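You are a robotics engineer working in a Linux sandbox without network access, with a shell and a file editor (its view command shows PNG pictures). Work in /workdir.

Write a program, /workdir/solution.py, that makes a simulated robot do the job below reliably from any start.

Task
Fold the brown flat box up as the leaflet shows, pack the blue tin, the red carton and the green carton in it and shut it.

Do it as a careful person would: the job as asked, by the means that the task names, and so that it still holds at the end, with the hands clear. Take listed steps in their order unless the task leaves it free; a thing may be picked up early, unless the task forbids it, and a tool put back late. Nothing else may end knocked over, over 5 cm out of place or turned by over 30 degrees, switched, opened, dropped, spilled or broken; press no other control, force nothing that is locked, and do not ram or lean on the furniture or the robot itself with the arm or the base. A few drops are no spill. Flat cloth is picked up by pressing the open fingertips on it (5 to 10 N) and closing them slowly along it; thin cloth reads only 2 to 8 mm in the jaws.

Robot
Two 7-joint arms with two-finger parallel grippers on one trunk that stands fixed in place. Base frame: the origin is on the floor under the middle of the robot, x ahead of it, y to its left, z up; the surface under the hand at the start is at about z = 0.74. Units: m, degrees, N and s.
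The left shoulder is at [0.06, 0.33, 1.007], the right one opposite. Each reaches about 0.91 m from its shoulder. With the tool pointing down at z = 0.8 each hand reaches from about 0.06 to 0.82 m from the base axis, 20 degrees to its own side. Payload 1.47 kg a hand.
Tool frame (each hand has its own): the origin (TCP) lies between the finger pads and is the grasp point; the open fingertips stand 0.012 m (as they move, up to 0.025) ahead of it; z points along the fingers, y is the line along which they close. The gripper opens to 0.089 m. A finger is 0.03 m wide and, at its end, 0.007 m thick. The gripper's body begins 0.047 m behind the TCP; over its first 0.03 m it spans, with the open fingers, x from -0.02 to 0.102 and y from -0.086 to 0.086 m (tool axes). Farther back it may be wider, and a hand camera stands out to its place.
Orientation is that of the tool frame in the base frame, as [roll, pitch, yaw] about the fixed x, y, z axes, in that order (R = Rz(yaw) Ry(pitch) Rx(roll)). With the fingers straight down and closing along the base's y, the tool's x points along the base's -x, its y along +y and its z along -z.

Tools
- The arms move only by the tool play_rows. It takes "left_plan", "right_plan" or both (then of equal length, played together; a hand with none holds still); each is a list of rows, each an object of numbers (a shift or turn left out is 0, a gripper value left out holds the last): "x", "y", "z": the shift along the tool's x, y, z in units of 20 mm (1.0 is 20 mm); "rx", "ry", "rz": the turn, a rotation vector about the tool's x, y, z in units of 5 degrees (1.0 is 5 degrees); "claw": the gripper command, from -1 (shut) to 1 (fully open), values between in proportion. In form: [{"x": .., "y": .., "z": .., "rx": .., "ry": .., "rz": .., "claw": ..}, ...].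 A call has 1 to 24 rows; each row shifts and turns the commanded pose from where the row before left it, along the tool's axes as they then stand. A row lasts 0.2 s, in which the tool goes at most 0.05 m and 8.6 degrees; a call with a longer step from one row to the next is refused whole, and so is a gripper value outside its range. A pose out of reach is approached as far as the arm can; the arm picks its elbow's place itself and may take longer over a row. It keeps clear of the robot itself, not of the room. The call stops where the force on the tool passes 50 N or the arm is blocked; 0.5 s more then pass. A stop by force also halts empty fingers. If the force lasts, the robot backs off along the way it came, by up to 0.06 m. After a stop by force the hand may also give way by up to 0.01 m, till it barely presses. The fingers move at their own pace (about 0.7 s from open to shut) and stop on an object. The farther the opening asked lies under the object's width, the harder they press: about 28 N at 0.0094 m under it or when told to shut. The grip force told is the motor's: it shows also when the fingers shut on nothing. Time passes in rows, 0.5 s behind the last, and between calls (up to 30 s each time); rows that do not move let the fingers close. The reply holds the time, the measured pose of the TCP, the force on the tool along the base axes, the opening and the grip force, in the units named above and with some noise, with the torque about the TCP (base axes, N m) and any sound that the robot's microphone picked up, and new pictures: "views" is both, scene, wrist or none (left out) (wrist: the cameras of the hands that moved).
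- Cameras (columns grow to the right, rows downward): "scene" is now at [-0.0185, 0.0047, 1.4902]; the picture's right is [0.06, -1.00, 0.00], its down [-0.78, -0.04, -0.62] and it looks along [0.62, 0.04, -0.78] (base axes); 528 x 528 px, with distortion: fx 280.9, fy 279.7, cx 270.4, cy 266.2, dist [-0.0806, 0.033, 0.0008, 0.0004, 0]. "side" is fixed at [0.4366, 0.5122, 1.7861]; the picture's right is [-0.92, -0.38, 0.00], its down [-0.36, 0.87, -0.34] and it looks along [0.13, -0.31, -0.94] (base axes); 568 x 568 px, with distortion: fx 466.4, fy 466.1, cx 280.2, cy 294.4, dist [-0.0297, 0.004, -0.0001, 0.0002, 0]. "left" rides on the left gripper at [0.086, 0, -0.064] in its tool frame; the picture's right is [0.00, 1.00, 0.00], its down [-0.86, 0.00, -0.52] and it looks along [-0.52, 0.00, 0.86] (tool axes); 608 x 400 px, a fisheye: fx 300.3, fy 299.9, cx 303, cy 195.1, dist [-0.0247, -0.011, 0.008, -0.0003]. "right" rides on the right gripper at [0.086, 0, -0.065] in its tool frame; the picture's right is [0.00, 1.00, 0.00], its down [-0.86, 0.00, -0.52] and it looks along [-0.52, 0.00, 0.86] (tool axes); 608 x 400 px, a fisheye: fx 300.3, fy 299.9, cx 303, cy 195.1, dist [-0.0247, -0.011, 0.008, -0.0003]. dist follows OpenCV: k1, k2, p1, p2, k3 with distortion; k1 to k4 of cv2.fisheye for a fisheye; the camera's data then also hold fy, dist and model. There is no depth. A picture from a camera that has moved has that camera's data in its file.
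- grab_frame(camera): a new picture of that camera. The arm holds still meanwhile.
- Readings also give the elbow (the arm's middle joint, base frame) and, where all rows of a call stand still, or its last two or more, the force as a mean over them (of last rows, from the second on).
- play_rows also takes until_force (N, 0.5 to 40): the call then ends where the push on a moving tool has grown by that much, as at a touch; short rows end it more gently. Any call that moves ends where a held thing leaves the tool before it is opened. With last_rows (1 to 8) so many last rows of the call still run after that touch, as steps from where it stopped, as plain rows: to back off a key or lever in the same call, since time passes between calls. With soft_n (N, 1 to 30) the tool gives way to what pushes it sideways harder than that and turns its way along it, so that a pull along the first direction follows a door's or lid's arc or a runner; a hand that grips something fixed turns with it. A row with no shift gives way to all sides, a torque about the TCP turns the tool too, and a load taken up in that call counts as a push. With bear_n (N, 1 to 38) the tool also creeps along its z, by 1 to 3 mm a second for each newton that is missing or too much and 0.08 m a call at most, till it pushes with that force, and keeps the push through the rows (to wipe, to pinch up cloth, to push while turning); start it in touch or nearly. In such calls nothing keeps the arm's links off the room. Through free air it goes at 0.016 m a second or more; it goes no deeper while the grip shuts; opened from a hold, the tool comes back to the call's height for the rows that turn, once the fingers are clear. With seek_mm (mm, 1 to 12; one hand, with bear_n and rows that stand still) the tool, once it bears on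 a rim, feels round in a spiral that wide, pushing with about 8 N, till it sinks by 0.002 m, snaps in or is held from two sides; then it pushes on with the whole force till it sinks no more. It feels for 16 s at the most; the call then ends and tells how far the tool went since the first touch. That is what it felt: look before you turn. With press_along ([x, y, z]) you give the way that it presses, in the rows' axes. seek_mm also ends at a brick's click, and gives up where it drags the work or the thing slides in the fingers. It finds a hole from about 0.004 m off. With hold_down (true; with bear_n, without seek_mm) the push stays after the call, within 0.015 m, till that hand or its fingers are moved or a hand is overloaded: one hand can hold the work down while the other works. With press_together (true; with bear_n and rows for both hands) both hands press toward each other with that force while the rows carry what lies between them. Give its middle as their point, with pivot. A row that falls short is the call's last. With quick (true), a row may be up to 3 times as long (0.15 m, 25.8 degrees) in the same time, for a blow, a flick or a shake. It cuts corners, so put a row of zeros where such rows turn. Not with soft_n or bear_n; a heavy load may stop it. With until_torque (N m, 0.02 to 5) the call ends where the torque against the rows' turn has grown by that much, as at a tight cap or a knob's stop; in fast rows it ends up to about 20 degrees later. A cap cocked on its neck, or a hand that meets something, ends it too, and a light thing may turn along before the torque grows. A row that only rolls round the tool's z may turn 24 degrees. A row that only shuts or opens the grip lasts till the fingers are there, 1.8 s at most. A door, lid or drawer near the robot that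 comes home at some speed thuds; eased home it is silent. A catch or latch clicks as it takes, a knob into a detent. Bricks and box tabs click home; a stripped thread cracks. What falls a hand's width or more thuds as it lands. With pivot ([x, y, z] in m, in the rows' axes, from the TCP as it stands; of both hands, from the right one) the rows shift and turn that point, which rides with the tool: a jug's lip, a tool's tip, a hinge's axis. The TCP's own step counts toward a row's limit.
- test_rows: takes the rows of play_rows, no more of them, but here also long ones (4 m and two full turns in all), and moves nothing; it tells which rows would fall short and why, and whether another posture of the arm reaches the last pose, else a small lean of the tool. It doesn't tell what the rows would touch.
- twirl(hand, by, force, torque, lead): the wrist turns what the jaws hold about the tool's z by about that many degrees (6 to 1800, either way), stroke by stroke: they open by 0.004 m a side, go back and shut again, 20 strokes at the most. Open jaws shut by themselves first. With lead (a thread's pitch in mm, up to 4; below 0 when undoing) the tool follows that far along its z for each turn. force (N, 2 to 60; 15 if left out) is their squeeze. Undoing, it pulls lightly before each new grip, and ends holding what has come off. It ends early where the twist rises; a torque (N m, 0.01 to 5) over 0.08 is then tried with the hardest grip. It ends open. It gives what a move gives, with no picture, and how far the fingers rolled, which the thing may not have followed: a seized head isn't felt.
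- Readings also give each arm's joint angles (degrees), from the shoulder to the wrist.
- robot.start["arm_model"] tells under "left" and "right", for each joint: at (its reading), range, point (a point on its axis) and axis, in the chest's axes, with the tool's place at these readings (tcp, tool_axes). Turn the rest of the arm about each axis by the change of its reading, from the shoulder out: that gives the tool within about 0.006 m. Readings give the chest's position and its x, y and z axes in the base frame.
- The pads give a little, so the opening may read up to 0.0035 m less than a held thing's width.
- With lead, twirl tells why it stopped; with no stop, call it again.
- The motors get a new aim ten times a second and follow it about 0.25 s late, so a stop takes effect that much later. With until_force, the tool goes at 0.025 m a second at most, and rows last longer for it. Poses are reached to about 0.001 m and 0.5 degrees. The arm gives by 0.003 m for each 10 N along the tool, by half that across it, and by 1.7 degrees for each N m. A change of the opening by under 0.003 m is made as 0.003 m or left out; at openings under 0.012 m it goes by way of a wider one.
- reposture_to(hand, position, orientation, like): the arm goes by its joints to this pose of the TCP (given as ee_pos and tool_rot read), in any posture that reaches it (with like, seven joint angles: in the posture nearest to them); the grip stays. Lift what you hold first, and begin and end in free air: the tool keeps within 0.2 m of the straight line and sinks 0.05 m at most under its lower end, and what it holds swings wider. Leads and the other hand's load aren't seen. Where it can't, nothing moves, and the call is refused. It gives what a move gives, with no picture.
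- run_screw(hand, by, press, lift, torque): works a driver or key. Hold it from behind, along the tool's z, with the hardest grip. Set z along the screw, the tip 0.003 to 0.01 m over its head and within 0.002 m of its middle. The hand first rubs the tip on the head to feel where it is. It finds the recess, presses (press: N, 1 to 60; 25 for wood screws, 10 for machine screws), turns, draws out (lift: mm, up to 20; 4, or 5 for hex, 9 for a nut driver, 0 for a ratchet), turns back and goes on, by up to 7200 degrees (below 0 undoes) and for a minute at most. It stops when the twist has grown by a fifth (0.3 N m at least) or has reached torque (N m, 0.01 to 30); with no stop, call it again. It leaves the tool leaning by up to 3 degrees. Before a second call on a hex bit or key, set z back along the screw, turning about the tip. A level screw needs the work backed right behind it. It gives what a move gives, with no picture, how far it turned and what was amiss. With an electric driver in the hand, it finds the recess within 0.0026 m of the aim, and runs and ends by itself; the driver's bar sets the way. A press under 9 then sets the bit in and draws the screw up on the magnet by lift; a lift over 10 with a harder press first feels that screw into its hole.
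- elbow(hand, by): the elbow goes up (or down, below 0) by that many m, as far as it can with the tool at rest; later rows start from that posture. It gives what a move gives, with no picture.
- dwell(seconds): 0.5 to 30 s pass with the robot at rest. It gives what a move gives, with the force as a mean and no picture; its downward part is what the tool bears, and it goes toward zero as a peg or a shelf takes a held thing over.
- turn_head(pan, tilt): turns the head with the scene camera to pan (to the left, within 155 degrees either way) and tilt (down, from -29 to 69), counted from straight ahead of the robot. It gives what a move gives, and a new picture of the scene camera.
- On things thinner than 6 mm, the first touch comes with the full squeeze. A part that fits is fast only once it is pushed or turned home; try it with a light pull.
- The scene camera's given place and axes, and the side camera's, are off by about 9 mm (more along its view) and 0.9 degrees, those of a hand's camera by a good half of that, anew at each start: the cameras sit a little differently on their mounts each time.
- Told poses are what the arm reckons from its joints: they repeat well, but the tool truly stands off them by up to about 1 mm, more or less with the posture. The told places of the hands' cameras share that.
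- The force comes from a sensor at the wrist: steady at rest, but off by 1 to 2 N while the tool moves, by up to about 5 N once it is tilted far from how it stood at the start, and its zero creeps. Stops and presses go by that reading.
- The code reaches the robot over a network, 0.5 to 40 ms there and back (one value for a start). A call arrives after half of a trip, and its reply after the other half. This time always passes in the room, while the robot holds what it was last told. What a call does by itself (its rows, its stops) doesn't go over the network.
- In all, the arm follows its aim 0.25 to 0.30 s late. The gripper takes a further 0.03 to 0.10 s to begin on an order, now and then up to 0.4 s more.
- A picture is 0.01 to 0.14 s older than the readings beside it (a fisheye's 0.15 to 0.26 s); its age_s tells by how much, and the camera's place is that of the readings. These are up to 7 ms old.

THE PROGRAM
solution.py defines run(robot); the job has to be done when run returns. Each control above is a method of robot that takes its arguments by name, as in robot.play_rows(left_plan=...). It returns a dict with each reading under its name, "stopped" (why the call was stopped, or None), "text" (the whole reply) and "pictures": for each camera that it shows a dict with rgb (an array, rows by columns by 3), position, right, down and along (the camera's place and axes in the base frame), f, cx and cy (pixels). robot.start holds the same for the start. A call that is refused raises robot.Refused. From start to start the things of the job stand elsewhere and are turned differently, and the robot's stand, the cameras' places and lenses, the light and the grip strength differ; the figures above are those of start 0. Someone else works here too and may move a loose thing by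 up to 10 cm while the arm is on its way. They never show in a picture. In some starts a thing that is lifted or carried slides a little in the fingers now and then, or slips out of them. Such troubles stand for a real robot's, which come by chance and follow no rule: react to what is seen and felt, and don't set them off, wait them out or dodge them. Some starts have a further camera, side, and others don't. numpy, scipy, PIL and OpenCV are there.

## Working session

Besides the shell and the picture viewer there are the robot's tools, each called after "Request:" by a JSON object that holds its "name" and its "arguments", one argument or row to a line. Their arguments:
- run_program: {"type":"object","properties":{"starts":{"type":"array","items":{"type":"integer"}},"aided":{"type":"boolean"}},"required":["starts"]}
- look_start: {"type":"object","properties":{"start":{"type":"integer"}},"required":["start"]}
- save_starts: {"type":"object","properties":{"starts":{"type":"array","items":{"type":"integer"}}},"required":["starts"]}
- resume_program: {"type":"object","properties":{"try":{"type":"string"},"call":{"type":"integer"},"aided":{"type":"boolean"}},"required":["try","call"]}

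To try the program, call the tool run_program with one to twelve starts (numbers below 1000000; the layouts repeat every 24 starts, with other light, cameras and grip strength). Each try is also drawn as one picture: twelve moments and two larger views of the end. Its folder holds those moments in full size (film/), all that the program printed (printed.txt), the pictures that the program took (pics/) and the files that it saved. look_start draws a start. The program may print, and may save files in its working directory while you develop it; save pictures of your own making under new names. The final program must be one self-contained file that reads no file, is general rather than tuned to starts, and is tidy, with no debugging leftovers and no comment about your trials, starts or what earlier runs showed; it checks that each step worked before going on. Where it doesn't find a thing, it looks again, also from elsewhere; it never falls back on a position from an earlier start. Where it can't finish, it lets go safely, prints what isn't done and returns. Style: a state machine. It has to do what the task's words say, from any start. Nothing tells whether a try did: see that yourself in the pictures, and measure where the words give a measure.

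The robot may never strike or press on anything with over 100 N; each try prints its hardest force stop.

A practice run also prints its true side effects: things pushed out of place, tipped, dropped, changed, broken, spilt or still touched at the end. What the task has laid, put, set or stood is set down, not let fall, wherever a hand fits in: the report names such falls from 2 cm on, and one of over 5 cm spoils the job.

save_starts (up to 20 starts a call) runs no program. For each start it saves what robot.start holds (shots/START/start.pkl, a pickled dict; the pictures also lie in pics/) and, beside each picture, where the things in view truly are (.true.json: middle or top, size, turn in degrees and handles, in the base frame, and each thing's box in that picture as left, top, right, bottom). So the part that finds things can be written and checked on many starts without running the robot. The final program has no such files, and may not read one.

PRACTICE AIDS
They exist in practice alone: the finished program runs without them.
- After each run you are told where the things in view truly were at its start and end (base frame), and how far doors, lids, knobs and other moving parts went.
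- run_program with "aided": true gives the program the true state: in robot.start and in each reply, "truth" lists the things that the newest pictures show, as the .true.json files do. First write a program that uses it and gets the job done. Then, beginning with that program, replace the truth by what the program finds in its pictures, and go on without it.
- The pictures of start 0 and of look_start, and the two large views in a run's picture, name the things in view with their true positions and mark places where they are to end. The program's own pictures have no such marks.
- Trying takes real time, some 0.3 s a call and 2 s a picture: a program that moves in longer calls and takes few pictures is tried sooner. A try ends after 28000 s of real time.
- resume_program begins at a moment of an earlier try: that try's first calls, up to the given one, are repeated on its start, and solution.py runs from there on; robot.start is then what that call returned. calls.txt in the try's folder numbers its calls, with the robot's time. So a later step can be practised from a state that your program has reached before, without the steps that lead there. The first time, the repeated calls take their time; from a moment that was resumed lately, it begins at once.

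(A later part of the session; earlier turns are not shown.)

```bash
cd /workdir && sed -n 1,340p src/f_job.py
```

```text
# ----------------------------------------------------------------- the job

PLACE = {"x": 6, "y": 6, "yaw": 2}                # how far a box may be from where it was left
PINNED = {"x": 1, "y": 1, "yaw": 0.5}             # and one that has been held down meanwhile
SIDES = {"near side": 4, "far side": 4}
LID = {"back wall": 4, "lid": 4}
BITE = 2.5            # how far over the bottom of one of the goods the fingertips grip it
CARRYING = 100        # the height of the TCP at which it clears the walls, even after a slide

# Grasps on one of the goods: how far off its middle, in lengths, and the room left in the jaws.
GRASPS = [(0, 16), (0, 7), (0.3, 14), (-0.3, 14), (0.52, 14), (-0.52, 14)]

# How the floor is held down: the fingertip's spot, the hand's attitude, its force and its drag.
FROM_AFAR = (25, -20), pointing(-50, 34, 40), 30, -6 * X
FROM_THE_FRONT = (-25, -25), pointing(-85, 20, 230), 30, 6 * X
FROM_BEHIND = (0, 52), pointing(-20, 33, 90), 26, -2 * Y
IN_THE_TRAY = (0, 0), pointing(-85, 18, 250), 30, 2 * Y


class Job:
    """The steps of the job. Each can be begun again once both hands have been taken clear."""

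    def __init__(self, robot):
        self.body = Body(robot)
        self.left, self.right = self.body.hands
        self.sight = Sight()
        self.box = self.room = None
        self.attempt = 0
        self.carried = None           # which of the goods the right hand has, and a pose to put it back
        self.laid = set()             # those that have been set down in their places

    # .... moving and looking in the box's frame

    def at(self, point, attitude, spot=(0, 0, TIP)):
        return standing(self.box) @ place(point, attitude, spot)

    def top(self):
        return folded(self.box, RIM_PANEL, RIM)[:, 2].max() - TABLE

    def go(self, hand, pose, opening=None):
        """Takes a hand over the top of the box to a pose."""
        hand.travel(pose, self.top() + 55, opening)

    def spared(self, hand, camera, point):
        """The camera's heading nearest to this one that doesn't wind the wrist up to its stop."""
        wrist = hand.split(self.at(point, pointing(camera)))[2]
        return camera + np.clip(wrist, -162, 162) - wrist

    def look(self, hand, point, camera, doubts=PLACE, opening=None):
        """Measures the box with a hand's camera. Gives the view."""
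        self.go(hand, self.at(point, pointing(self.spared(hand, camera, point))), opening)
        views = self.body.views(hand.side)
        box = self.sight.locate(views, self.box, doubts)
        hits, share = self.sight.support(views, box)
        check(hits > 25 and share > 0.27, "the box is not seen where it was")
        moved = np.hypot(box["x"] - self.box["x"], box["y"] - self.box["y"])
        self.box = box
        check(moved < 12, "the box has been moved")
        return views[0]

    def need(self, name, least, most=120):
        check(least <= self.box[name] <= most, f"the {name} stands at {self.box[name]:.0f} degrees")

    def hold(self, hand, spot, attitude, force, drag):
        """Pins the box to the table with a fingertip on its floor."""
        if not hand.pressing:
            self.go(hand, self.at((*spot, CARD + 12), attitude), opening=0)
            check(hand.feel(self.at((*spot, CARD - 7), attitude), 3), "no floor under the finger")
            hand.press(force, standing(self.box)[:3, :3] @ drag)

    def across(self, outward, hinge, along, attitude):
        """A finger's poses before a panel, by its reach beyond the hinge and its height."""
        def at(reach, z, aside=0):
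            point = level(outward) * (hinge + reach) + level(outward + 90) * (along + aside) + z * Z
            return self.at(point, attitude, foremost(attitude, -level(outward)))
        return at

    def pry(self, hand, at, length, force, angle):
        """Lifts a panel off the table by the friction of a fingertip pressed on its edge.

        True if the edge has stayed on the finger all the way.
        """
        self.go(hand, at(length + 8, 12), opening=0)
        away = (at(1, 0) - at(0, 0))[:3, 3]
        free, reach, low = hand.force, length + 8, -2
        hand.move([at(reach, 4), at(reach, low)], step=2)
        for push in range(6):
            missing, bearing = force - (hand.force - free) @ away, hand.force[2] - free[2]
            if push and missing < 1.5:
                break
            reach -= min(0.65 * missing, 6) + 5 * (push == 0)
            low += min(0.4 * (bearing - 2), 3) if bearing > 0.7 else -0.5 - hand.height
            hand.move([at(reach, low)], step=2)
        check(missing < 0.3 * force, "the panel's edge is not felt")
        off = (hand.pose - at(length - 0.4, 0))[:3] @ (0, 0, TIP, 1) @ away
        hand.move([at(reach * cos(a), low + (length + 3 * reach) / 4 * sin(a))
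                   for a in np.linspace(0, angle, 21)[1:]])
        pushing = hand.weigh()
        hand.move([at(length + 8, hand.height)], step=max(8, length / 8))
        self.box["x"], self.box["y"], _ = standing(self.box)[:3, 3] + off * away
        return (pushing - hand.weigh()) @ away > 0.9

    def push_up(self, hand, at, length):
        """Pushes a panel whose edge is off the table upright."""
        outside = length + max(8, length / 10)
        hand.travel(at(outside, 16), 0, opening=0)
        hand.move([at(outside, 4)], step=4)
        hand.move([at((0.98 * length - 1) * cos(a) + 1.5 * sin(a), max(0.85 * length * sin(a) - 5, 4))
                   for a in range(5, 91, 5)], step=25)

    # .... the steps

    def stand_back(self):
        """Both arms to a known posture, clear of the head camera's view."""
        spots = {hand: np.array([330, 345 * hand.outward, TABLE + 380]) for hand in self.body.hands}
        with suppress(Trouble):
            self.body.together({hand: shift(spot) @ pointing(60 * hand.outward)
                                for hand, spot in spots.items()}, OPEN)
        for hand, spot in spots.items():
            self.body.call("reposture_to", hand=hand.side, position=(spot / 1000).tolist(),
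                           orientation=[180, 0, 60 * hand.outward], like=[0, -45, 0, 130, 0, 90, 60])
            hand.aim = hand.pose

    def survey(self):
        """Pictures of the box from four sides."""
        over = shift(np.clip(self.box["x"], 400, 540), np.clip(self.box["y"], 100, 220),
                     TABLE + max(0, self.top() - 130))
        views = []
        for poses in ((((0, 170, 200), 60), ((-20, -130, 200), -60)),
                      (((60, 110, 180), -30), ((-150, -120, 180), 160))):
            self.body.together({hand: over @ place(point, pointing(camera))
                                for hand, (point, camera) in zip(self.body.hands, poses)})
            views += self.body.views("left", "right")
        return views

    def find_blank(self):
        self.stand_back()
        self.body.call("turn_head", pan=(10, -10, 30)[self.attempt % 3], tilt=58)
        views = self.body.views("scene")
        self.sight = Sight()
        flat = dict(dict.fromkeys(PANELS, 0.0), x=500, y=150, yaw=0)
        self.box = self.sight.search(views[0], flat, range(-180, 180, 3), 650)
        views += self.survey()
        self.box = self.sight.calibrate(views, self.box)
        check(min(self.sight.support([view], self.box)[1] for view in views) > 0.4,
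              "the flat box is not found")
        self.room = Room(self.sight, views[0], self.box,
                         {hand.side: hand.shoulder for hand in self.body.hands})

    def fold_side(self, s):
        holder, hand = self.body.hands[::-s]
        name = f"{SIDE[s]} side"
        along, aside = (20, 15) if s == NEAR else (-25, 80)
        self.hold(holder, *(FROM_AFAR if s == NEAR else FROM_THE_FRONT))
        self.look(hand, (s * 160, -30, 65), 180, {**PLACE, name: 1})
        camera = self.spared(hand, self.spared(hand, 180, (s * 150, s * along, 0)),
                             (s * 85, s * (along + aside), 0))
        at = self.across(90 - 90 * s, HINGE_X, along, pointing(camera))

        def over(a):
            return at(38 * cos(a) + 1.5 * sin(a), 1.5 + 38 * sin(a) - 1.5 * cos(a), aside)

        if self.box[name] < 18:
            self.pry(hand, at, WALL, 16, 55)
        self.push_up(hand, at, WALL)
        hand.move([at(1.5, 36, aside)] + [over(a) for a in (100, 110, 120, 130, 139)], step=15)
        self.body.wait(6)
        pushing = hand.force
        hand.move([over(a) for a in (120, 105, 90)] + [at(24, 38, aside)])
        check(np.linalg.norm(pushing - hand.force) > 1.5, f"the {name} was not felt")
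        self.box[name] = 78

    def slide(self, needs):
        """Takes the box by its near side and slides it to where there is the room that it needs."""
        hand, site = self.right, self.room.site(self.box, needs)
        leftmost = max(self.box, site, key=lambda box: box["y"])
        self.go(self.left, standing(leftmost) @ place((60, 220, 130), pointing(30)))
        leaning = shift(-20 * cos(self.box["near side"]), 0, 0)
        grip = place((-HINGE_X, -15, 20), pointing(90))
        self.go(hand, standing(self.box) @ leaning @ grip, opening=45)
        hand.grip(0)
        check(1 < hand.opening < 6, "the near side is not between the fingers")
        self.box["x"], self.box["y"], _ = (standing(self.box) @ leaning)[:3, 3]
        hand.move([standing({name: self.box[name] + part * (site[name] - self.box[name])
                             for name in site}) @ grip for part in (0.25, 0.5, 0.75, 1)], 15, 4)
        self.box.update(site)
        hand.grip(40)

    def fold_ear(self, s, e):
        name = f"{SIDE[s]} {END[e]} ear"
        if e == BACK:
            hand = self.left
            most, camera, lean = (168, 90, 15) if s == FAR else (160, 0, 38)
            self.hold(self.right, *FROM_THE_FRONT)
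        else:
            hand, most, camera, lean = self.right, 145, -90, 15
            if not self.left.pressing:
                self.look(hand, (0, -150, 130), camera, PLACE | SIDES)
                self.hold(self.left, *FROM_BEHIND)
        attitude = turn(Y, 5 * s) @ pointing(self.spared(hand, camera, (s * 104, e * 150, 0)), lean, 90 * e)

        def at(a, back=0):
            along, normal = np.array([[-s * sin(a), e * cos(a), 0], [s * cos(a), e * sin(a), 0]])
            point = (s * 104, e * EAR_Y, 20) + 38 * along + (1.5 + back) * normal
            return self.at(point, attitude, foremost(attitude, -normal) * np.array([1, 1.7, 1]) - 5 * Z)

        self.go(hand, at(0, 18), opening=0)
        free = hand.weigh()
        hand.move([at(0), at(20)], step=15)
        check(np.linalg.norm(hand.weigh() - free) > 0.4, f"the {name} is not felt")
        hand.move([at(a) for a in (*range(30, most - 9, 15), most - 7, most)])
        self.body.wait(5)
        hand.move([at(a) for a in (135, 120, 105, 90, 70)])
        self.box.update({name: 93 if e == BACK else 81, f"{SIDE[s]} side": 74})

    def raise_front(self):
        """Pries gently, and again if need be: a harder push would buckle the wall at its top."""
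        hand = self.right
        self.hold(self.left, *FROM_BEHIND)
        at = self.across(-90, HINGE_Y, 0, pointing(self.spared(hand, -90, (0, INNER_END, 0))))
        if self.box["front wall"] < 11:
            check(any(self.pry(hand, at, 102, 8.5, 50) for _ in range(4)), "the edge slips off the finger")
        self.push_up(hand, at, 102)
        hand.move([at(40, 82), at(95, 90)], step=15)
        self.box["front wall"] = 40
        self.look(hand, (0, -170, 150), -45, {**PINNED, **SIDES, "front wall": 15}, 50)
        self.need("front wall", 25, 60)

    def bend_inner_wall(self):
        """Breaks the crease of the inner wall, which the rolling alone wouldn't bend."""
        hand, rest = self.right, self.box["front wall"]
        self.hold(self.left, *FROM_BEHIND)

        def at(front, bend, back=0):
            inner = min(0.87 * bend, 100)
            folds = {"front wall": front, "wall top": bend - inner, "inner wall": inner}
            return (standing(self.box) @ folding("inner wall", folds)
                    @ place((-30, -156 - back, CARD / 2), aligned(X, Y)))

        begun = self.box["inner wall"] + self.box["wall top"]
        if begun < 50:
            self.go(hand, at(rest, begun, 40), opening=50)
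            hand.move([at(rest, begun)], step=15)
            hand.grip(0)
            check(1 < hand.opening < 6, "the inner wall is not between the fingers")
            hand.move([at(rest * (1 - bend / 118), bend) for bend in np.linspace(begun, 120, 13)[1:]])
            self.body.wait(5)
            hand.move([at(0.8 * (120 - bend), bend) for bend in range(112, 63, -8)])
            hand.grip(30)
            hand.move([at(44, 64, 45)], step=15)
            self.box.update({"front wall": 38, "inner wall": 66})

    def roll_over(self):
        """Takes the front wall and its inner wall between the fingers and closes them up."""
        hand = self.right
        self.hold(self.left, *FROM_BEHIND)

        def jaws(outer, inner):
            span = np.subtract(inner, outer)
            opening = np.linalg.norm(span)
            spot = (0, opening / 2, tip_ahead(opening))
            return self.at((55, *outer), pointing(0, heading(span), -90), spot), opening

        def ease(goal, opening=None):
            coax(hand.move, [goal], step=5, spin=5, openings=[opening])

        self.go(hand, jaws((-148, 33), (-104, 109))[0], opening=88)
        hand.move([jaws((-125, 20), (-81, 96))[0]], step=10)
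        hand.move([jaws((-82, 27), (-38, 103))[0]], step=6)
        path, openings = zip(*[jaws((-82, 27), inner)
                               for inner in np.linspace((-38, 103), (-49, 78), 8)[1:]])
        with suppress(LostHold):
            hand.move(path, step=2, spin=3, openings=openings)
        for tips in (((-82, 22), (-50, 58)), ((-82, 20), (-54, 40)),
                     ((-82.5, 20), (-60, 28)), ((-83, 19), (-67, 20))):
            goal, opening = jaws(*tips)
            ease(shift(0, 0, -4) @ goal)
            ease(hand.aim, opening)
        self.box.update({"front wall": 90, "wall top": 55, "inner wall": 122})
        coax(self.left.release)
        for tips, opening in ((((-83, 17), (-70, 17)), 18), (((-83, 8), (-73, 8)), 13)):
            ease(jaws(*tips)[0])
            ease(hand.aim, 0)
            thickness = hand.opening
            ease(hand.aim, opening)
        check(7 < thickness < 13, "the front wall is not doubled between the fingers")
        self.latch(ease)

    def latch(self, ease):
        """One hand presses the rolled wall down while the other eases its tabs into their slots."""
        ridge = pointing(90, 25, 90)
        clicks = self.body.clicks
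        coax(self.go, self.left, self.at((-55, -76, 66), ridge))
        coax(self.left.move, [self.at((-55, -76, 56), ridge)], step=5)
        coax(self.left.press, 28)
        for opening in (14, 12, 16, 14):
            if self.body.clicks < clicks + 2:
                ease(self.right.aim, 0)
                ease(self.right.aim, opening)
        check(self.body.clicks >= clicks + 2, "the tabs have not clicked home")
        ease(self.right.aim, 30)
        self.left.release()
        self.box.update({"wall top": 81, "inner wall": 98, "near side": 89, "far side": 89,
                         "near front ear": 90, "far front ear": 90})

    def hold_tray(self):
        if not self.right.pressing:
            self.look(self.left, (0, 230, self.top() + 60), 90)
            self.hold(self.right, *IN_THE_TRAY)

    def on_lid(self, back, lid, point, attitude, spot=(0, 0, TIP)):
        """A pose at a point of the flat lid, with the back wall and the lid at some angles."""
        folds = {"back wall": back, "lid": lid}
        return standing(self.box) @ folding("lid", folds) @ place(point, attitude, spot)

    def steer_lid(self, most, rest):
        """Takes the flap by its free edge, and by it brings the back wall, the lid and the flap
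        to some angles for a while. Lets go at the angles to which they spring back."""
        hand, names = self.left, ("back wall", "lid", "flap")

        def at(back, lid, flap, off=0):
            along = Y * cos(flap) + Z * sin(flap)
            point = (30, FLAP_Y, CARD / 2) + (16 + off) * along
            return self.on_lid(back, lid, point, aligned(X, -along))

        begun = [self.box[name] for name in names]
        self.hold_tray()
        self.go(hand, at(*begun, 45), opening=70)
        hand.move([at(*begun)], step=15)
        hand.grip(0)
        hand.move([at(*folds) for folds in np.linspace(begun, most, 21)[1:]])
        check(1 < hand.opening < 6, "the flap is not between the fingers")
        self.body.wait(5)
        hand.move([at(*folds) for folds in np.linspace(most, rest, 11)[1:]])
        hand.grip(30)
        hand.move([at(*rest, 60)], step=15)
        self.box.update(zip(names, rest))
```

```bash
cd /workdir && sed -n 341,700p src/f_job.py; cat src/g_run.py
```

```text
    def see_lid(self):
        self.look(self.left, (-40, 200, self.top() + 60), 160, {**PINNED, "back wall": 3, "lid": 12}, 60)

    def raise_back(self):
        """Gets the lid's end off the table, then lifts the back wall upright by it."""
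        hand, length = self.left, FLAP_END - LID_Y
        at = self.across(90, LID_Y, 0, pointing(90))
        self.hold_tray()
        if self.box["back wall"] + self.box["lid"] < 15:
            self.pry(hand, at, length, 7, 55)
        if self.box["back wall"] + self.box["lid"] < 30:
            self.push_up(hand, at, length)
            hand.move([at(70, 150), at(170, 160)], step=25)
            self.box["lid"] = 32
            self.see_lid()
            self.need("lid", 24, 60)
        self.steer_lid((95, 17, 0), (40, 28, 0))
        self.see_lid()
        self.need("lid", 3, 40)

    def bend_wing(self, s):
        hand, name = self.left, f"{SIDE[s]} wing"
        rest, lid, begun = self.box["back wall"], self.box["lid"], max(self.box[name], 0)

        def at(a, off=0):
            late = np.clip((a - 70) / 55, 0, 1)
            tilt, wing = 6 + 29 * late, s * X * cos(a) + Z * sin(a)
            point = (s * WING_X, LID_Y + 122 - 8 * late + off, CARD / 2) + (27 + 5 * late) * wing
            back = np.interp(a, (begun, begun + 60), (rest, max(rest, 72 - lid)))
            return self.on_lid(back, lid, point, aligned(
                s * (wing * cos(tilt) - Y * sin(tilt)), -Y * cos(tilt) - wing * sin(tilt)))

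        if begun < 55:
            self.hold_tray()
            self.go(hand, at(begun, 50), opening=60)
            hand.move([at(begun)], step=15)
            hand.grip(0)
            hand.move([at(a) for a in np.r_[np.arange(begun + 7, 71, 7), 75:131:5]])
            check(1 < hand.opening < 6, f"the {name} is not between the fingers")
            self.body.wait(2)
            hand.move([at(a) for a in range(123, 70, -7)])
            hand.grip(30)
            hand.move([at(74, 60)], step=15)
            self.box[name] = 72

    def bend_flap(self):
        """The lid sinks while the flap is folded, so that the hand stays upright."""
        if self.box["flap"] < 60:
            self.steer_lid((1, 9, 125), (4, 21, 72))

    def flatten_wing(self, s):
        """Presses a wing down on the lid, so that it springs back no farther than upright."""
        hand, name, attitude = self.left, f"{SIDE[s]} wing", pointing(90)

        def at(a, raised, radius, out=0):
            folds = {panel: raised * self.box[panel] for panel in ("back wall", "lid")}
            x, z = WING_X + out + radius * cos(a) + 1.5 * sin(a), 1.5 + radius * sin(a) - 1.5 * cos(a)
            point = carry(folding("lid", folds), (s * x, LID_Y + 85, z))
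            return self.at(point, attitude, foremost(attitude, -s * X))

        self.hold_tray()
        self.go(hand, at(70, 1, 20, 20), opening=0)
        free = hand.force
        hand.move([at(90, 1, 22), at(105, 0.7, 26), at(120, 0.3, 29), at(135, 0, 31),
                   at(148, 0, 31, -2), at(160, 0, 31, -3)], step=8)
        self.body.wait(5)
        pushing = hand.force
        hand.move([at(135, 0, 31), at(110, 0, 31), at(90, 0.5, 31), at(78, 0.5, 31, 8)], step=15)
        check(np.linalg.norm(pushing - free) > 1.8, f"the {name} is not felt")
        self.box.update({name: 88, "back wall": 3, "lid": 5})

    def raise_lid(self):
        """Stands the lid up again, which the folding of the wings has laid back."""
        self.steer_lid((56, 14, 72), (11, 15, 70))
        self.see_lid()
        check(self.box["back wall"] + self.box["lid"] > 11, "the lid lies on the table")

    def see_closely(self, name):
        """True if one of the goods lies flat where it was last seen or nearby, under the right hand."""
        hand, found = self.right, self.room.goods[name]
        for _ in range(3):
            if found:
                middle, yaw = found
                hand.travel(place((*middle, TABLE + 135), lengthwise(yaw)), 135, OPEN)
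                if hand.feel(shift(0, 0, -45) @ hand.aim, 5, step=5):
                    return False
                found = self.sight.find_goods(self.body.views("right")[0], name, middle, 180)
                self.room.goods[name] = found or (middle, yaw)
                if found and np.linalg.norm(found[0] - middle) < 25:
                    return True
        return False

    def see_from_above(self, name):
        """Finds one of the goods however it lies: near its last place, else anywhere on the table."""
        hand, found = self.right, self.room.goods[name]
        for _ in range(4):
            if found:
                middle = found[0]
                hand.travel(place((*middle, TABLE + 290), pointing(70, 22, -110), CAMERA), 200, OPEN)
                found = self.sight.find_goods(self.body.views("right")[0], name, middle, 200, flat=False)
                self.room.goods[name] = found
                if found and np.linalg.norm(found[0] - middle) < 40:
                    return
            else:
                hand.travel(place((330, -345, TABLE + 300), pointing(-60)), 200)
                views = self.body.views("scene", "right")
                for flat, view in product((True, False), views):
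                    found = found or self.sight.find_goods(view, name, (450, -50), 400, flat)
        raise Trouble(f"the {name} is not found")

    def outline(self, name):
        """Points along the two long sides of one of the goods."""
        (middle, yaw), (length, width, _) = self.room.goods[name], GOODS[name][0]
        return carry(shift(*middle, TABLE) @ turn(Z, yaw),
                     list(product(np.linspace(-length, length, 7) / 2, (-width / 2, width / 2), [0])))

    def abreast(self, pose, things=()):
        """Where the walls and some of the goods cross the line of the jaws, from their middle."""
        rim = folded(self.box, RIM_PANEL, RIM)
        points = np.vstack([rim[rim[:, 2] > TABLE + 30], *map(self.outline, things)])
        x, y, _ = carry(np.linalg.inv(pose), points).T
        return y[abs(x) < 30]

    def drag_clear(self, name, flat):
        """Drags one of the goods by its top, away from what it leans on or lies too close to."""
        hand, (middle, yaw) = self.right, self.room.goods[name]
        self.look(hand, (0, 0, 160), 0, PLACE | LID)
        above = place((*middle, TABLE + 135), lengthwise(yaw))
        others = [other for other in GOODS if other != name and self.room.goods[other]]
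        near = np.r_[self.abreast(above, others), -90, 90]
        way = (near[near < 0].max() + near[near >= 0].min()) / 2
        way = np.copysign(max(abs(way) + 2, 0 if flat else 35), way)
        hand.travel(above, 135, opening=0)
        check(hand.feel(above @ shift(0, 0, 123), 2, step=5), f"the {name} is not felt")
        self.body.play({hand: hand.rows([hand.aim] * 3 + [hand.aim @ shift(0, way, 0)], 2)}, bear_n=5)
        hand.aim = hand.pose

    def take(self, name, offset, room, flat):
        """True if the right hand gets hold of one of the goods, that far off its middle."""
        hand, found = self.right, self.room.goods[name]
        length, width, _ = GOODS[name][0]

        def at(z, lying=found):
            spot = (offset * length, 0, tip_ahead(width))
            return place((*lying[0], TABLE + z), lengthwise(lying[1]), spot)

        if (abs(self.abreast(at(0))) < width / 2 + 5).any():
            return False
        hand.travel(at(72 if flat else 115), 0, width + room + (0 if flat else 12))
        hand.feel(at(-4), 2)
        if flat and hand.height > 11:
            return False
        hand.move([at(hand.height + BITE)], step=10)
        if flat and (offset, room) == GRASPS[0]:
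            seen = self.sight.find_goods(self.body.views("right")[0], name, found[0], 120)
            if not seen or np.linalg.norm(seen[0] - found[0]) > 6:
                return False
        hand.grip(width - 10)
        if abs(hand.opening - width) > 4:
            hand.grip(width + room)
            return False
        self.carried = name, hand.aim if flat and not offset else at(8, self.room.homes[name] or found)
        return True

    def pick(self, name):
        """Takes one of the goods by its middle. If it lies badly, it is first laid where it was."""
        for grasps in (GRASPS[:2], GRASPS, GRASPS, GRASPS[:2]):
            for offset, room in grasps:
                flat = self.see_closely(name)
                if not flat:
                    self.see_from_above(name)
                    flat = self.see_closely(name)
                if self.take(name, offset, room, flat):
                    if flat and not offset:
                        return
                    self.put_back()
                    break
            else:
                self.drag_clear(name, flat)
        raise Trouble(f"the fingers get no hold of the {name}")

    def set_down(self, pose, slack, height=CARRYING):
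        """Lowers what the right hand carries till it stands, at most some way over a pose."""
        hand = self.right
        hand.travel(shift(0, 0, height - 30) @ pose, height)
        check(hand.holds, "what was carried has slipped out")
        hand.feel(shift(0, 0, -8) @ pose, 2, step=5)
        check(hand.pose[2, 3] < pose[2, 3] + slack, "something is in the way")
        hand.grip(hand.opening + 6)
        self.room.goods[self.carried[0]] = hand.pose[:2, 3], heading(hand.pose[:, 0])
        self.carried = None
        hand.move([shift(0, 0, height - 10) @ pose], step=25)

    def put_back(self):
        self.set_down(self.carried[1], np.inf, CARRYING + 55)

    def watch_tray(self):
        """The left hand makes sure, from over the lid, that the tray is still where it was."""
        box = self.box
        self.look(self.left, (30, 225, self.top() + 55), 45, PLACE | LID, OPEN)
        self.box = box

    def packed(self, name):
        """True if one of the goods lies in the tray, clear of where the wings and the flap go."""
        x, y, _ = carry(np.linalg.inv(standing(self.box)), self.outline(name)).T
        return abs(x).max() < 93 and -65 < y.min() and y.max() < 79

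    def pack(self, *names):
        """Sees to it that these goods lie in their places in the tray."""
        for name in names:
            if name not in self.laid:
                (_, width, _), spot = GOODS[name]
                self.pick(name)
                self.watch_tray()
                self.set_down(self.at((*spot, CARD + BITE), pointing(0), (0, 0, tip_ahead(width))), 19)
                self.laid.add(name)
        view = self.look(self.right, (0, 0, 160), 0, PLACE | LID)
        for name in names:
            found = self.sight.find_goods(view, name, standing(self.box)[:2, 3], 150)
            self.room.goods[name] = found or self.room.goods[name]
            if not (found and self.packed(name)):
                self.laid.discard(name)
        check(self.laid == set(names), "not everything lies in its place")

    def hold_ridge(self):
        """Sets a slanting fingertip on the front wall's outer edge, which it finds by touch."""
        hand, attitude = self.right, pointing(-90, 35, -90)
        hand.travel(self.at((0, RIDGE_Y - 8, 82), attitude), 125, opening=0)
        self.watch_tray()
        for _ in range(3):
            hand.move([self.at((0, RIDGE_Y - 1, RIDGE_Z + 8), attitude)], step=15)
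            check(hand.feel(self.at((0, RIDGE_Y - 1, RIDGE_Z - 9), attitude), 3), "no wall under the finger")
            _, y, z = carry(np.linalg.inv(standing(self.box)) @ hand.pose, (0, 0, TIP))
            off = y - RIDGE_Y - (z - RIDGE_Z) * cos(35) / sin(35)
            self.box["x"], self.box["y"], _ = carry(standing(self.box), off * Y)
            if abs(off) < 1.5:
                break
        hand.move([shift(0, 0, -4) @ hand.aim])

    def shut(self):
        """The left hand pushes the lid over. The right one holds the tray and guides the flap in."""
        left, right = self.body.hands

        def behind(y, z, lean=38):
            return self.at((0, y, z), pointing(90, lean, 90), (-FINGER, 0, TIP))

        def closing(a):
            """The finger slides away from the hinge, so that its drag holds the back wall up."""
            along, normal = Z * cos(a) - Y * sin(a), Y * cos(a) + Z * sin(a)
            point = (0, HINGE_Y, WALL + 1.5) + np.interp(a, (10, 40, 72), (8, 30, 105)) * along
            attitude = pointing(90, 25, 90)
            return self.at(point - 1.5 * normal, attitude, foremost(attitude, -normal))

        self.hold_ridge()
        self.go(left, behind(315, 36), opening=0)
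        left.move([behind(*point) for point in ((250, 36), (235, 70), (205, 105), (175, 130))], 20)
        left.move([behind(143, 85), behind(120, 52), behind(108, 50), behind(98, 54, 32), closing(10)], 10)
        self.body.wait(5)
        left.move([closing(a) for a in range(15, 41, 5)])
        for a in (48, 56, 65):
            check(not left.feel(closing(a), 12, step=5), "the lid's wings don't go in")
        right.move([turn(level(self.box["yaw"]), -27, carry(right.aim, (0, 0, TIP))) @ right.aim], spin=3)
        for a in (69, 73, 77, 80):
            check(not left.feel(closing(a), 12, step=5), "the flap doesn't go in")
        right.move([shift(8 * Z - 6 * level(self.box["yaw"] + 90)) @ right.aim,
                    self.at((0, -125, 85), pointing(-90, 8, -90))], step=10)
        left.move([closing(a) for a in (85, 90, 93)], step=4)
        self.body.wait(8)
        left.move([shift(0, 0, 20) @ left.aim], step=5)
        self.box.update({"back wall": 88, "lid": 89, "flap": 90})
        right.travel(self.at((-40, -220, 130), pointing(-60)), 115)
        self.look(left, (-60, 40, 150), 160, {**PLACE, "back wall": 3, "lid": 8})
        check(self.box["back wall"] + self.box["lid"] > 170, "the lid stands open")

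    # .... after trouble

    def let_go(self):
        """Puts back what is carried, lets go of the card and draws both hands out."""
        for hand in self.body.hands:
            hand.aim = hand.pose
        if self.carried and self.right.holds:
            coax(self.put_back)
        if self.carried:
            self.room.goods[self.carried[0]], self.carried = (self.right.pose[:2, 3], 0), None
        for hand in sorted(self.body.hands, key=lambda hand: hand.pressing):
            with suppress(Trouble):
                if 1 < hand.opening < 55:
                    hand.grip(60)
            with suppress(Trouble):
                hand.move([hand.aim @ shift(0, 0, -np.clip(170 - hand.height, 0, 60))], step=15)
                hand.move([shift(0, 0, max(170 - hand.height, 0)) @ hand.aim], step=25)

    def find_again(self, panels):
        """Looks anew for the box and the folds of some panels, from afar and from close by."""
        self.stand_back()
        self.box = self.sight.search(self.body.views("scene")[0], self.box,
                                     self.box["yaw"] + np.arange(-39, 40, 3), 150)
        views = self.survey()
        self.stand_back()
        self.box = self.sight.locate(views, self.box, dict(ROUGH, **dict.fromkeys(panels, 40)))
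        check(self.sight.support(views, self.box)[1] > 0.3, "the box is not found")


# ------------------------------------------------------- the state machine

# Each state of the work: what it is for, its step with its arguments, and the panels it turns.
STEPS = [
    ("find the flat box", Job.find_blank, [], []),
    ("fold the near side", Job.fold_side, [NEAR], ["near side"]),
    ("slide the blank into free room", Job.slide, [FOLDING], ["near side"]),
    ("fold the far side", Job.fold_side, [FAR], ["far side"]),
    ("fold the far back ear", Job.fold_ear, [FAR, BACK], ["far side"]),
    ("fold the near back ear", Job.fold_ear, [NEAR, BACK], ["near side"]),
    ("fold the far front ear", Job.fold_ear, [FAR, FRONT], ["far side"]),
    ("fold the near front ear", Job.fold_ear, [NEAR, FRONT], ["near side"]),
    ("raise the front wall", Job.raise_front, [], ["front wall"]),
    ("bend the inner wall", Job.bend_inner_wall, [], ["front wall", "inner wall"]),
    ("roll the front wall over", Job.roll_over, [], ["front wall", "inner wall"]),
    ("slide the tray", Job.slide, [LIDDING], []),
    ("raise the back wall", Job.raise_back, [], ["back wall", "lid"]),
    ("bend the near wing", Job.bend_wing, [NEAR], ["back wall", "lid", "near wing"]),
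    ("bend the far wing", Job.bend_wing, [FAR], ["back wall", "lid", "far wing"]),
    ("fold the flap", Job.bend_flap, [], ["back wall", "lid", "flap"]),
    ("fold the far wing", Job.flatten_wing, [FAR], ["back wall", "lid", "far wing"]),
    ("fold the near wing", Job.flatten_wing, [NEAR], ["back wall", "lid", "near wing"]),
    ("raise the lid", Job.raise_lid, [], ["back wall", "lid"]),
    ("pack the blue tin", Job.pack, ["blue tin"], ["back wall", "lid"]),
    ("pack the red carton", Job.pack, ["blue tin", "red carton"], ["back wall", "lid"]),
    ("pack the green carton", Job.pack, list(GOODS), ["back wall", "lid"]),
    ("shut the lid", Job.shut, [], ["back wall", "lid"]),
]
TRIES = 4


def run(robot):
    job, step, state = Job(robot), 0, "work"
    while state != "end":
        name, action, arguments, panels = STEPS[step]
        try:
            if state == "work":
                action(job, *arguments)
                step, job.attempt = step + 1, 0
                state = "work" if step < len(STEPS) else "end"
            elif state == "let go":
                job.let_go()
                state = "look again" if job.room else "work"
            elif state == "look again":
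                job.find_again(panels)
                state = "work"
        except Trouble as trouble:
            print(f"Trouble in '{name}': {trouble}")
            job.attempt += 1
            state = "let go" if job.attempt < TRIES else "end"
    job.let_go()
    with suppress(Trouble):
        job.stand_back()
    for name, *_ in STEPS[step:]:
        print(f"Not done: {name}")
```

```bash
cd /workdir && ls runs | tail -20; cat L; cat LL; cat dev/debug.py; cat dev/x3.py; cat dev/ed.py
```

```text
045_start16
045_start6
046_start12
046_start15
046_start17
046_start9
047_start9
048_start9
049_start12
049_start15
049_start17
049_start9
050_start25
050_start27
050_start29
050_start31
050_start32
050_start34
050_start35
050_start37
#!/bin/bash
# show the logs of the newest run (all its starts); args: run prefix (or -), grep pattern
N=$1; if [ -z "$N" ] || [ "$N" = - ]; then N=$(ls /workdir/runs | tail -1 | cut -d_ -f1); fi
for D in /workdir/runs/${N}*; do [ -d $D ] || continue; echo "## $D"; F=$(find $D -name log.txt); [ -n "$F" ] && grep -E "${2:-.}" $F | cut -c1-250; done
#!/bin/bash
# LL run first-step [last-step]: brief log of those steps
./L $1 | awk -v a="$2" -v b="${3:-99}" '/^## /{print;f=0} /^== /{f=($2>=a&&$2<=b)} f' | grep -vE 'wait/views|views/|stand_|togeth|let_go' | sed -E 's/the commanded pose is now the measured one//; s/\(the readings are from after the stop\)//; s/ +/ /g' | cut -c1-${W:-190}


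# ---- development only
import time, sys, pickle, zlib, base64, traceback, builtins
np.set_printoptions(precision=1, suppress=True, linewidth=220)
_T0=time.time(); _LOG=None
def log(*a):
    global _LOG
    _LOG=_LOG or open('log.txt','w'); _LOG.write(' '.join(str(x) for x in a)+'\n'); _LOG.flush()
def print(*a):
    if not a[0].startswith('Not done'): log('!!',*a); builtins.print(*a)
NAMES={'left side':'near side','right side':'far side','left front ear':'near front ear','right front ear':'far front ear','left back ear':'near back ear','right back ear':'far back ear','front wall':'front wall','wall top':'wall top','inner wall':'inner wall','back wall':'back wall','lid':'lid','left lid wing':'near wing','right lid wing':'far wing','lid flap':'flap'}
SHORT=dict(zip(NAMES.values(),'NS FS NFE FFE NBE FBE FW WT IW BW LID NW FWG FL'.split()))
class D: T={}; ang={}; shown={}; n=0; job=None; box=None; looks=[]; last=np.zeros(3); step=''
def true_box():
    T=D.T; P=[];Q=[]
    for k,p in (('left side',(-101.5,0)),('right side',(101.5,0)),('front wall',(0,-81.6)),('back wall',(0,81.6))):
        if 'brown flat box '+k in T: P.append(p); Q.append(np.array(T['brown flat box '+k]['pivot'][:2])*1000)
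    b=T['brown flat box']; P.append((0,0)); Q.append(np.array(b['centre'][:2])*1000)
    P=np.array(P,float);Q=np.array(Q); p=P-P.mean(0); q=Q-Q.mean(0)
    yaw=np.degrees(np.arctan2((p[:,0]*q[:,1]-p[:,1]*q[:,0]).sum(),(p*q).sum())) if len(P)>2 else b['yaw']
    x,y=Q.mean(0)-turn(Z,yaw)[:2,:2]@P.mean(0); return dict(x=x,y=y,yaw=yaw)
def note_truth(r):
    if 'truth' not in r: return ''
    D.T={t['name']:t for t in r['truth']}; out=''
    if 'brown flat box' in D.T: D.box=true_box()
    for k,v in NAMES.items():
        if 'brown flat box '+k in D.T: D.ang[v]=D.T['brown flat box '+k]['now']
    if D.box and 'brown flat box lid' in D.T and 'brown flat box back wall' not in D.T:
        p,c=(carry(np.linalg.inv(standing(D.box)),1000*np.array(D.T['brown flat box lid'][k])) for k in('pivot','centre'))
        D.ang['back wall']=heading((c-p)[1:])-D.ang['lid']
    for v,a in D.ang.items():
        if abs(a-D.shown.get(v,0))>1.4: D.shown[v]=a; out+=f" {SHORT[v]}={a:.0f}"
    if 'brown flat box' in D.T and D.job.box:
        d=np.linalg.inv(standing(D.job.box))@standing(D.box); e=np.r_[d[:2,3],heading(d[:,0])]; b=D.T['brown flat box']
        if abs(e-D.last).max()>1.2: D.last=e; out+=f" box{e}"
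        out+=(f" tilt{b['tilt']}" if b['tilt'] else '')
    return out
_call=Body.call
def _logged(self,name,**a):
    r=_call(self,name,**a); D.n+=1
    open('joints.txt','a').write(f"{D.n} {' '.join(str(q) for h in('left','right') for q in [*self.reading[h+'_joint angles'],self.reading[h+'_grip_width']])}\n")
    f=sys._getframe(1); names=[]
    while f: names.append(f.f_code.co_name); f=f.f_back
    names=[n for n in names if n not in('play','call','_logged','_step','run','<lambda>','_look','<listcomp>')]
    s=f"{D.n} {names[0][:6]}/{names[1][:8]} t{self.reading['time']:.0f}"
    if name=='grab_frame': s+=' pic '+a['camera']
    else:
        I=np.linalg.inv(standing(D.job.box)) if D.job.box else shift(0,0,-740)
        for h in (self.left,self.right):
            F=I[:3,:3]@h.force
            if h.side+'_plan' in a or np.linalg.norm(F)>2.5 and not h.pressing or name=='dwell' and a['seconds']>1:
                s+=f" {h.side[0].upper() if h.side+'_plan' in a else h.side[0]}{carry(I@h.pose,(0,0,tip_ahead(h.opening)))} F{F}"+(f" w{h.opening:.1f}" if h.opening>.8 else '')+(f" g{h.read('gripper_force'):.0f}" if h.opening>30 and h.read('gripper_force')>1 else '')
                q=np.array(h.read('joint angles'))
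                if abs(q[[0,2,4,6]]).max()>168 or q[3]>174 or q[3]<50: s+=f" q{q.round().astype(int)}"
    extra=[l for l in r['text'].split('\n') if l and not l.startswith(('stops so far','time','left_','right_','chest','head ','stopped','left joints','right joints')) and name not in('grab_frame','turn_head')]
    log(' '.join(s.split()).replace('[ ','['),('TOUCH' if 'as was asked' in r['stopped'] else 'STOP '+r['stopped']) if r.get('stopped') else '',extra or '','|'+note_truth(r))
    return r
Body.call=_logged
def keep(**k):
    k['views']=[(v.camera,dict(v.lens,rgb=cv2.imencode('.png',v.lens['rgb'])[1])) for v in k['views']]
    D.looks.append(dict(k,n=D.n,step=D.step,mounts=dict(D.job.sight.mounts),true=dict(D.ang,**(D.box or {})),T=D.T)); pickle.dump(D.looks,open('looks.pkl','wb'))
_locate=Sight.locate
def _loc(self,views,guess,doubts):
    box=_locate(self,views,guess,doubts); keep(views=views,guess=dict(guess),doubts=doubts,box=dict(box)); true=dict(D.ang,**(D.box or {})); h,sh=self.support(views,box)
    log(f'LOOK {len(D.looks)-1} {h}/{sh:.2f}',*[f"{SHORT.get(k,k)} {guess[k]:.0f}>{box[k]:.1f}"+(f"({box[k]-true[k]:+.1f})" if k in true else '') for k in doubts]); return box
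Sight.locate=_loc
_cal=Sight.calibrate
def _c(self,views,guess):
    box=_cal(self,views,guess); keep(views=views,guess=guess,box=dict(box),doubts=None)
    log('CAL',*[f"{k} {box[k]:.1f}"+(f"({box[k]-D.box[k]:+.1f})" if D.box else '') for k in ROUGH],[round(float(self.support([v],box)[1]),2) for v in views]); return box
Sight.calibrate=_c
_fg=Sight.find_goods
def _f(self,view,name,near,radius,flat=True):
    g=_fg(self,view,name,near,radius,flat); t=D.T.get(name)
    if D.job.room: keep(views=[view],name=name,near=near,radius=radius,doubts=None)
    log('GOODS',name,'' if flat else 'askew',f"tilt{t['tilt']}" if t and t.get('tilt') else '',g and np.r_[g[0],g[1]],g and t and np.r_[g[0]-1000*np.array(t['centre'][:2]),wrap(2*(g[1]-t['yaw']))/2]); return g
Sight.find_goods=_f
_site=Room.site
def _s(self,box,needs): p=_site(self,box,needs); log('SITE',p,'brink',self.brink); return p
Room.site=_s
RESUME=None; UNTIL=99; SAVED={}
_ji=Job.__init__
def _j(self,robot):
    D.job=self
    if RESUME:
        st=pickle.loads(zlib.decompress(base64.b64decode(RESUME))); robot.start={**st['reading'],**robot.start}
    _ji(self,robot)
    if RESUME:
        self.box,self.sight.mounts,self.laid,D.n,D.ang,D.box=st['box'],st['mounts'],set(list(GOODS)[:max(st['i']-19,0)]),st['n'],st['ang'],st['tbox']; D.shown=dict(D.ang)
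        self.room=Room.__new__(Room); self.room.__dict__.update(st['room']); self.room.__dict__.setdefault('homes',dict(self.room.goods)); D.first=st['i']
        for h,(aim,p) in zip(self.body.hands,st['hands']): h.aim,h.pressing=aim,p
    note_truth(robot.start)
Job.__init__=_j
class Enough(BaseException): pass
def _wrap(i,name,action):
    def _step(job,*a):
        if i<getattr(D,'first',0): return
        D.first=0
        if i>UNTIL: raise Enough
        D.step=name; log(f'== {i} {name} call {D.n} try {job.attempt} real {time.time()-_T0:.0f}')
        if job.room and not job.attempt:
            SAVED[i]=dict(i=i,n=D.n,box=dict(job.box),mounts=dict(job.sight.mounts),room=dict(job.room.__dict__,clearance=np.uint8(np.minimum(job.room.clearance,255)),goods=dict(job.room.goods)),hands=[(h.aim,h.pressing) for h in job.body.hands],ang=dict(D.ang),tbox=D.box,reading={k:v for k,v in job.body.reading.items() if k not in('pictures','truth')})
            open('states.pkl','wb').write(zlib.compress(pickle.dumps(SAVED)))
        action(job,*a)
    return _step
STEPS=[(s[0],_wrap(i,s[0],s[1]),*s[2:]) for i,s in enumerate(STEPS)]
_run=run
def run(robot):
    try: _run(robot)
    except Enough: pass
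    except Exception: log('!! CRASH',traceback.format_exc())
    log('END',{SHORT[k]:round(v) for k,v in D.ang.items()},'real',round(time.time()-_T0))

# ---- drops on purpose, to try the recovery
DROPS={(358,163):(-100,-60,10),(351,159):(-70,-150,-90),(404,93):(-20,-85,-40),(425,197):(-200,-5,-75)}
_sd=Job.set_down; _dropped=set()
def _set_down(self,pose,slack,*more):
    name=self.carried[0]; key=min(DROPS,key=lambda k:np.hypot(k[0]-D.looks[0]['box']['x'],k[1]-D.looks[0]['box']['y']))
    if name not in _dropped and not more:
        _dropped.add(name); y=DROPS[key][list(GOODS).index(name)]; h=self.right
        a,b=(shift(0,0,TABLE+CARRYING-p[2,3])@p for p in(h.aim,pose)); way=[a]+h.way(a,b)
        I=np.linalg.inv(standing(self.box)); p=min(way,key=lambda p:abs((I@p)[1,3]-y)); v=b[:3,3]-a[:3,3]
        p=shift(v*(y-(I@p)[1,3])/(I[:3,:3]@v)[1])@p
        h.travel(p,CARRYING); h.grip(h.opening+10); self.body.wait(1); t=D.T.get(name)
        log('!! DROP',name,y,t and (carry(I,1000*np.array(t['centre'])),t.get('tilt'),t['yaw']))
        raise LostHold('dropped on purpose')
    _sd(self,pose,slack,*more)
Job.set_down=_set_down
F='/workdir/src/f_job.py'; M='/workdir/src/b_motion.py'; G='/workdir/src/g_run.py'; V='/workdir/src/d_sight.py'; S='/workdir/src/e_site.py'; A='/workdir/src/a_base.py'; C='/workdir/src/c_box.py'
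def sub(path,a,b):
    s=open(path).read(); assert s.count(a)==1,(path,a,s.count(a)); open(path,'w').write(s.replace(a,b))
def cut(path,a,b,new):
    s=open(path).read(); i=s.index(a); j=s.index(b,i); open(path,'w').write(s[:i]+new+s[j:])
```

```bash
cd /workdir && W=170 ./LL 050_start25 3 3 | head -80
```

```text
## /workdir/runs/050_start25
== 3 fold the far side call 45 try 0 real 223
46 move/travel t89 R[-28.9 -24.2 81. ] F[0. 0. -0.7] |
47 move/travel t90 R[-25.2 -24.2 15.7] F[0.1 0.3 -0.3] |
48 feel/hold t92 R[-25.8 -24.8 7.6] F[0.1 -0. 0.1] TOUCH |
49 press/hold t93 R[-25.2 -24.6 6.3] F[-6.9 -6.8 26.9] |
50 press/hold t94 R[-25.1 -24.5 6.4] F[-6. -3.8 28.7] |
51 press/hold t96 R[-25.1 -24.4 6.4] F[-6. -3.1 29.6] |
52 press/hold t97 R[-25.2 -24.5 6.5] F[-5.7 -0.8 30.2] |
53 move/travel t103 L[144.6 6. 87.2] F[-0. -0.2 0.1] |
54 move/travel t104 L[159.1 -30.7 65.9] F[0.3 0.2 0.4] |
LOOK 2 51/0.73 x 452>451.7 y 220>221.3 yaw 6>6.5 FS 0>0.1
57 move/travel t107 L[171.3 -26.5 12.3] F[-0.2 0.1 0. ] |
58 move/pry t109 L[171.6 -25.6 0. ] F[-0.8 0.3 2.9] |
59 move/pry t110 L[164.1 -25.8 0.8] F[5.7 -0.1 0. ] |
60 move/pry t112 L[163.8 -25.6 2.5] F[14.9 -2. 0. ] |
61 move/pry t116 L[138.1 -25.7 31.9] F[0.4 0.5 0. ] |
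62 wait/weigh t118 |
63 move/pry t120 L[172.1 -24.9 32.7] F[0.1 -0.1 0.4] |
64 wait/weigh t121 |
65 move/travel t122 L[171.7 -25.9 17.2] F[0.2 0.1 0.2] |
66 move/push_up t123 L[171.4 -26. 4.8] F[0. 0.4 0.2] |
67 move/push_up t128 L[117.8 -25.9 38. ] F[0.1 0.1 -0.1] |
68 move/fold_sid t130 L[88.2 54.4 28.8] F[-0.1 0.5 0.2] |
69 wait/fold_sid t137 l[88.5 54.5 29. ] F[0.1 0.5 0.1] r[-24.3 -25.5 6.6] F[-4.5 -0.3 29.4] |
70 move/fold_sid t138 L[139.8 54.6 39.3] F[-0.1 0.3 0.5] |
!! Trouble in 'fold the far side': the far side was not felt
LOOK 3 419/0.74 x 449>447.9 y 211>211.0 yaw 7>6.3 FS 0>4.2
== 3 fold the far side call 92 try 1 real 419
93 move/travel t184 R[-23.9 -24.7 16. ] F[0. 0.2 -0.8] |
94 feel/hold t186 R[-23.8 -25.3 7.3] F[0.6 0.3 0.6] TOUCH |
95 press/hold t188 R[-23.6 -25.2 6.2] F[-5.9 -7.5 28.3] |
96 press/hold t189 R[-23.5 -25.2 6.3] F[-5.4 -4.3 29. ] |
97 press/hold t190 R[-23.5 -25.2 6.5] F[-4.7 -2. 29. ] |
98 move/travel t196 L[98.8 11.3 156.3] F[-0.1 0.4 0.1] w88.8 |
99 move/travel t198 L[160.2 -29.8 77.5] F[0. 0.2 0.4] w88.8 |
LOOK 4 44/0.63 x 448>447.9 y 211>210.7 yaw 6>6.3 FS 4>4.5
102 move/travel t200 L[172.4 -25.2 12.6] F[-0.2 -0.2 0.3] |
103 move/pry t202 L[172.5 -25.6 -0.2] F[-1.3 0.7 2.6] |
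104 move/pry t204 L[164.1 -25. 0.1] F[3.9 0.3 1.8] |
105 move/pry t206 L[163.8 -25.3 2.3] F[12.1 -1.2 0.2] |
106 move/pry t206 L[163.7 -25.2 2. ] F[16.1 -1.5 1.7] |
107 move/pry t211 L[145.9 -24.9 34.7] F[10.3 0.9 5.9] |
108 wait/weigh t212 l[145.8 -24.8 34.8] F[10.1 1. 6.1] |
109 move/pry t214 L[173. -25.9 35.1] F[-0.1 0.3 -0.3] |
110 wait/weigh t216 |
111 move/travel t217 L[172.7 -25.3 17. ] F[-0.1 0.4 0. ] |
112 move/push_up t218 L[172.6 -25.7 4.9] F[-0.2 0.3 0. ] |
113 move/push_up t222 L[120.9 -25.3 38.6] F[3.5 1.3 0.9] |
114 move/fold_sid t225 L[90.4 54.7 30.1] F[2.5 -0.8 2.4] |
115 wait/fold_sid t231 l[90.4 54.7 30. ] F[2.4 -0.5 2.6] r[-23.1 -24.6 6.5] F[-3.8 -0.6 28.6] |
116 move/fold_sid t233 L[140.5 54. 38.3] F[-0.1 0.3 -0.1] q[19 24 -14 115 9 42 -170] |
```

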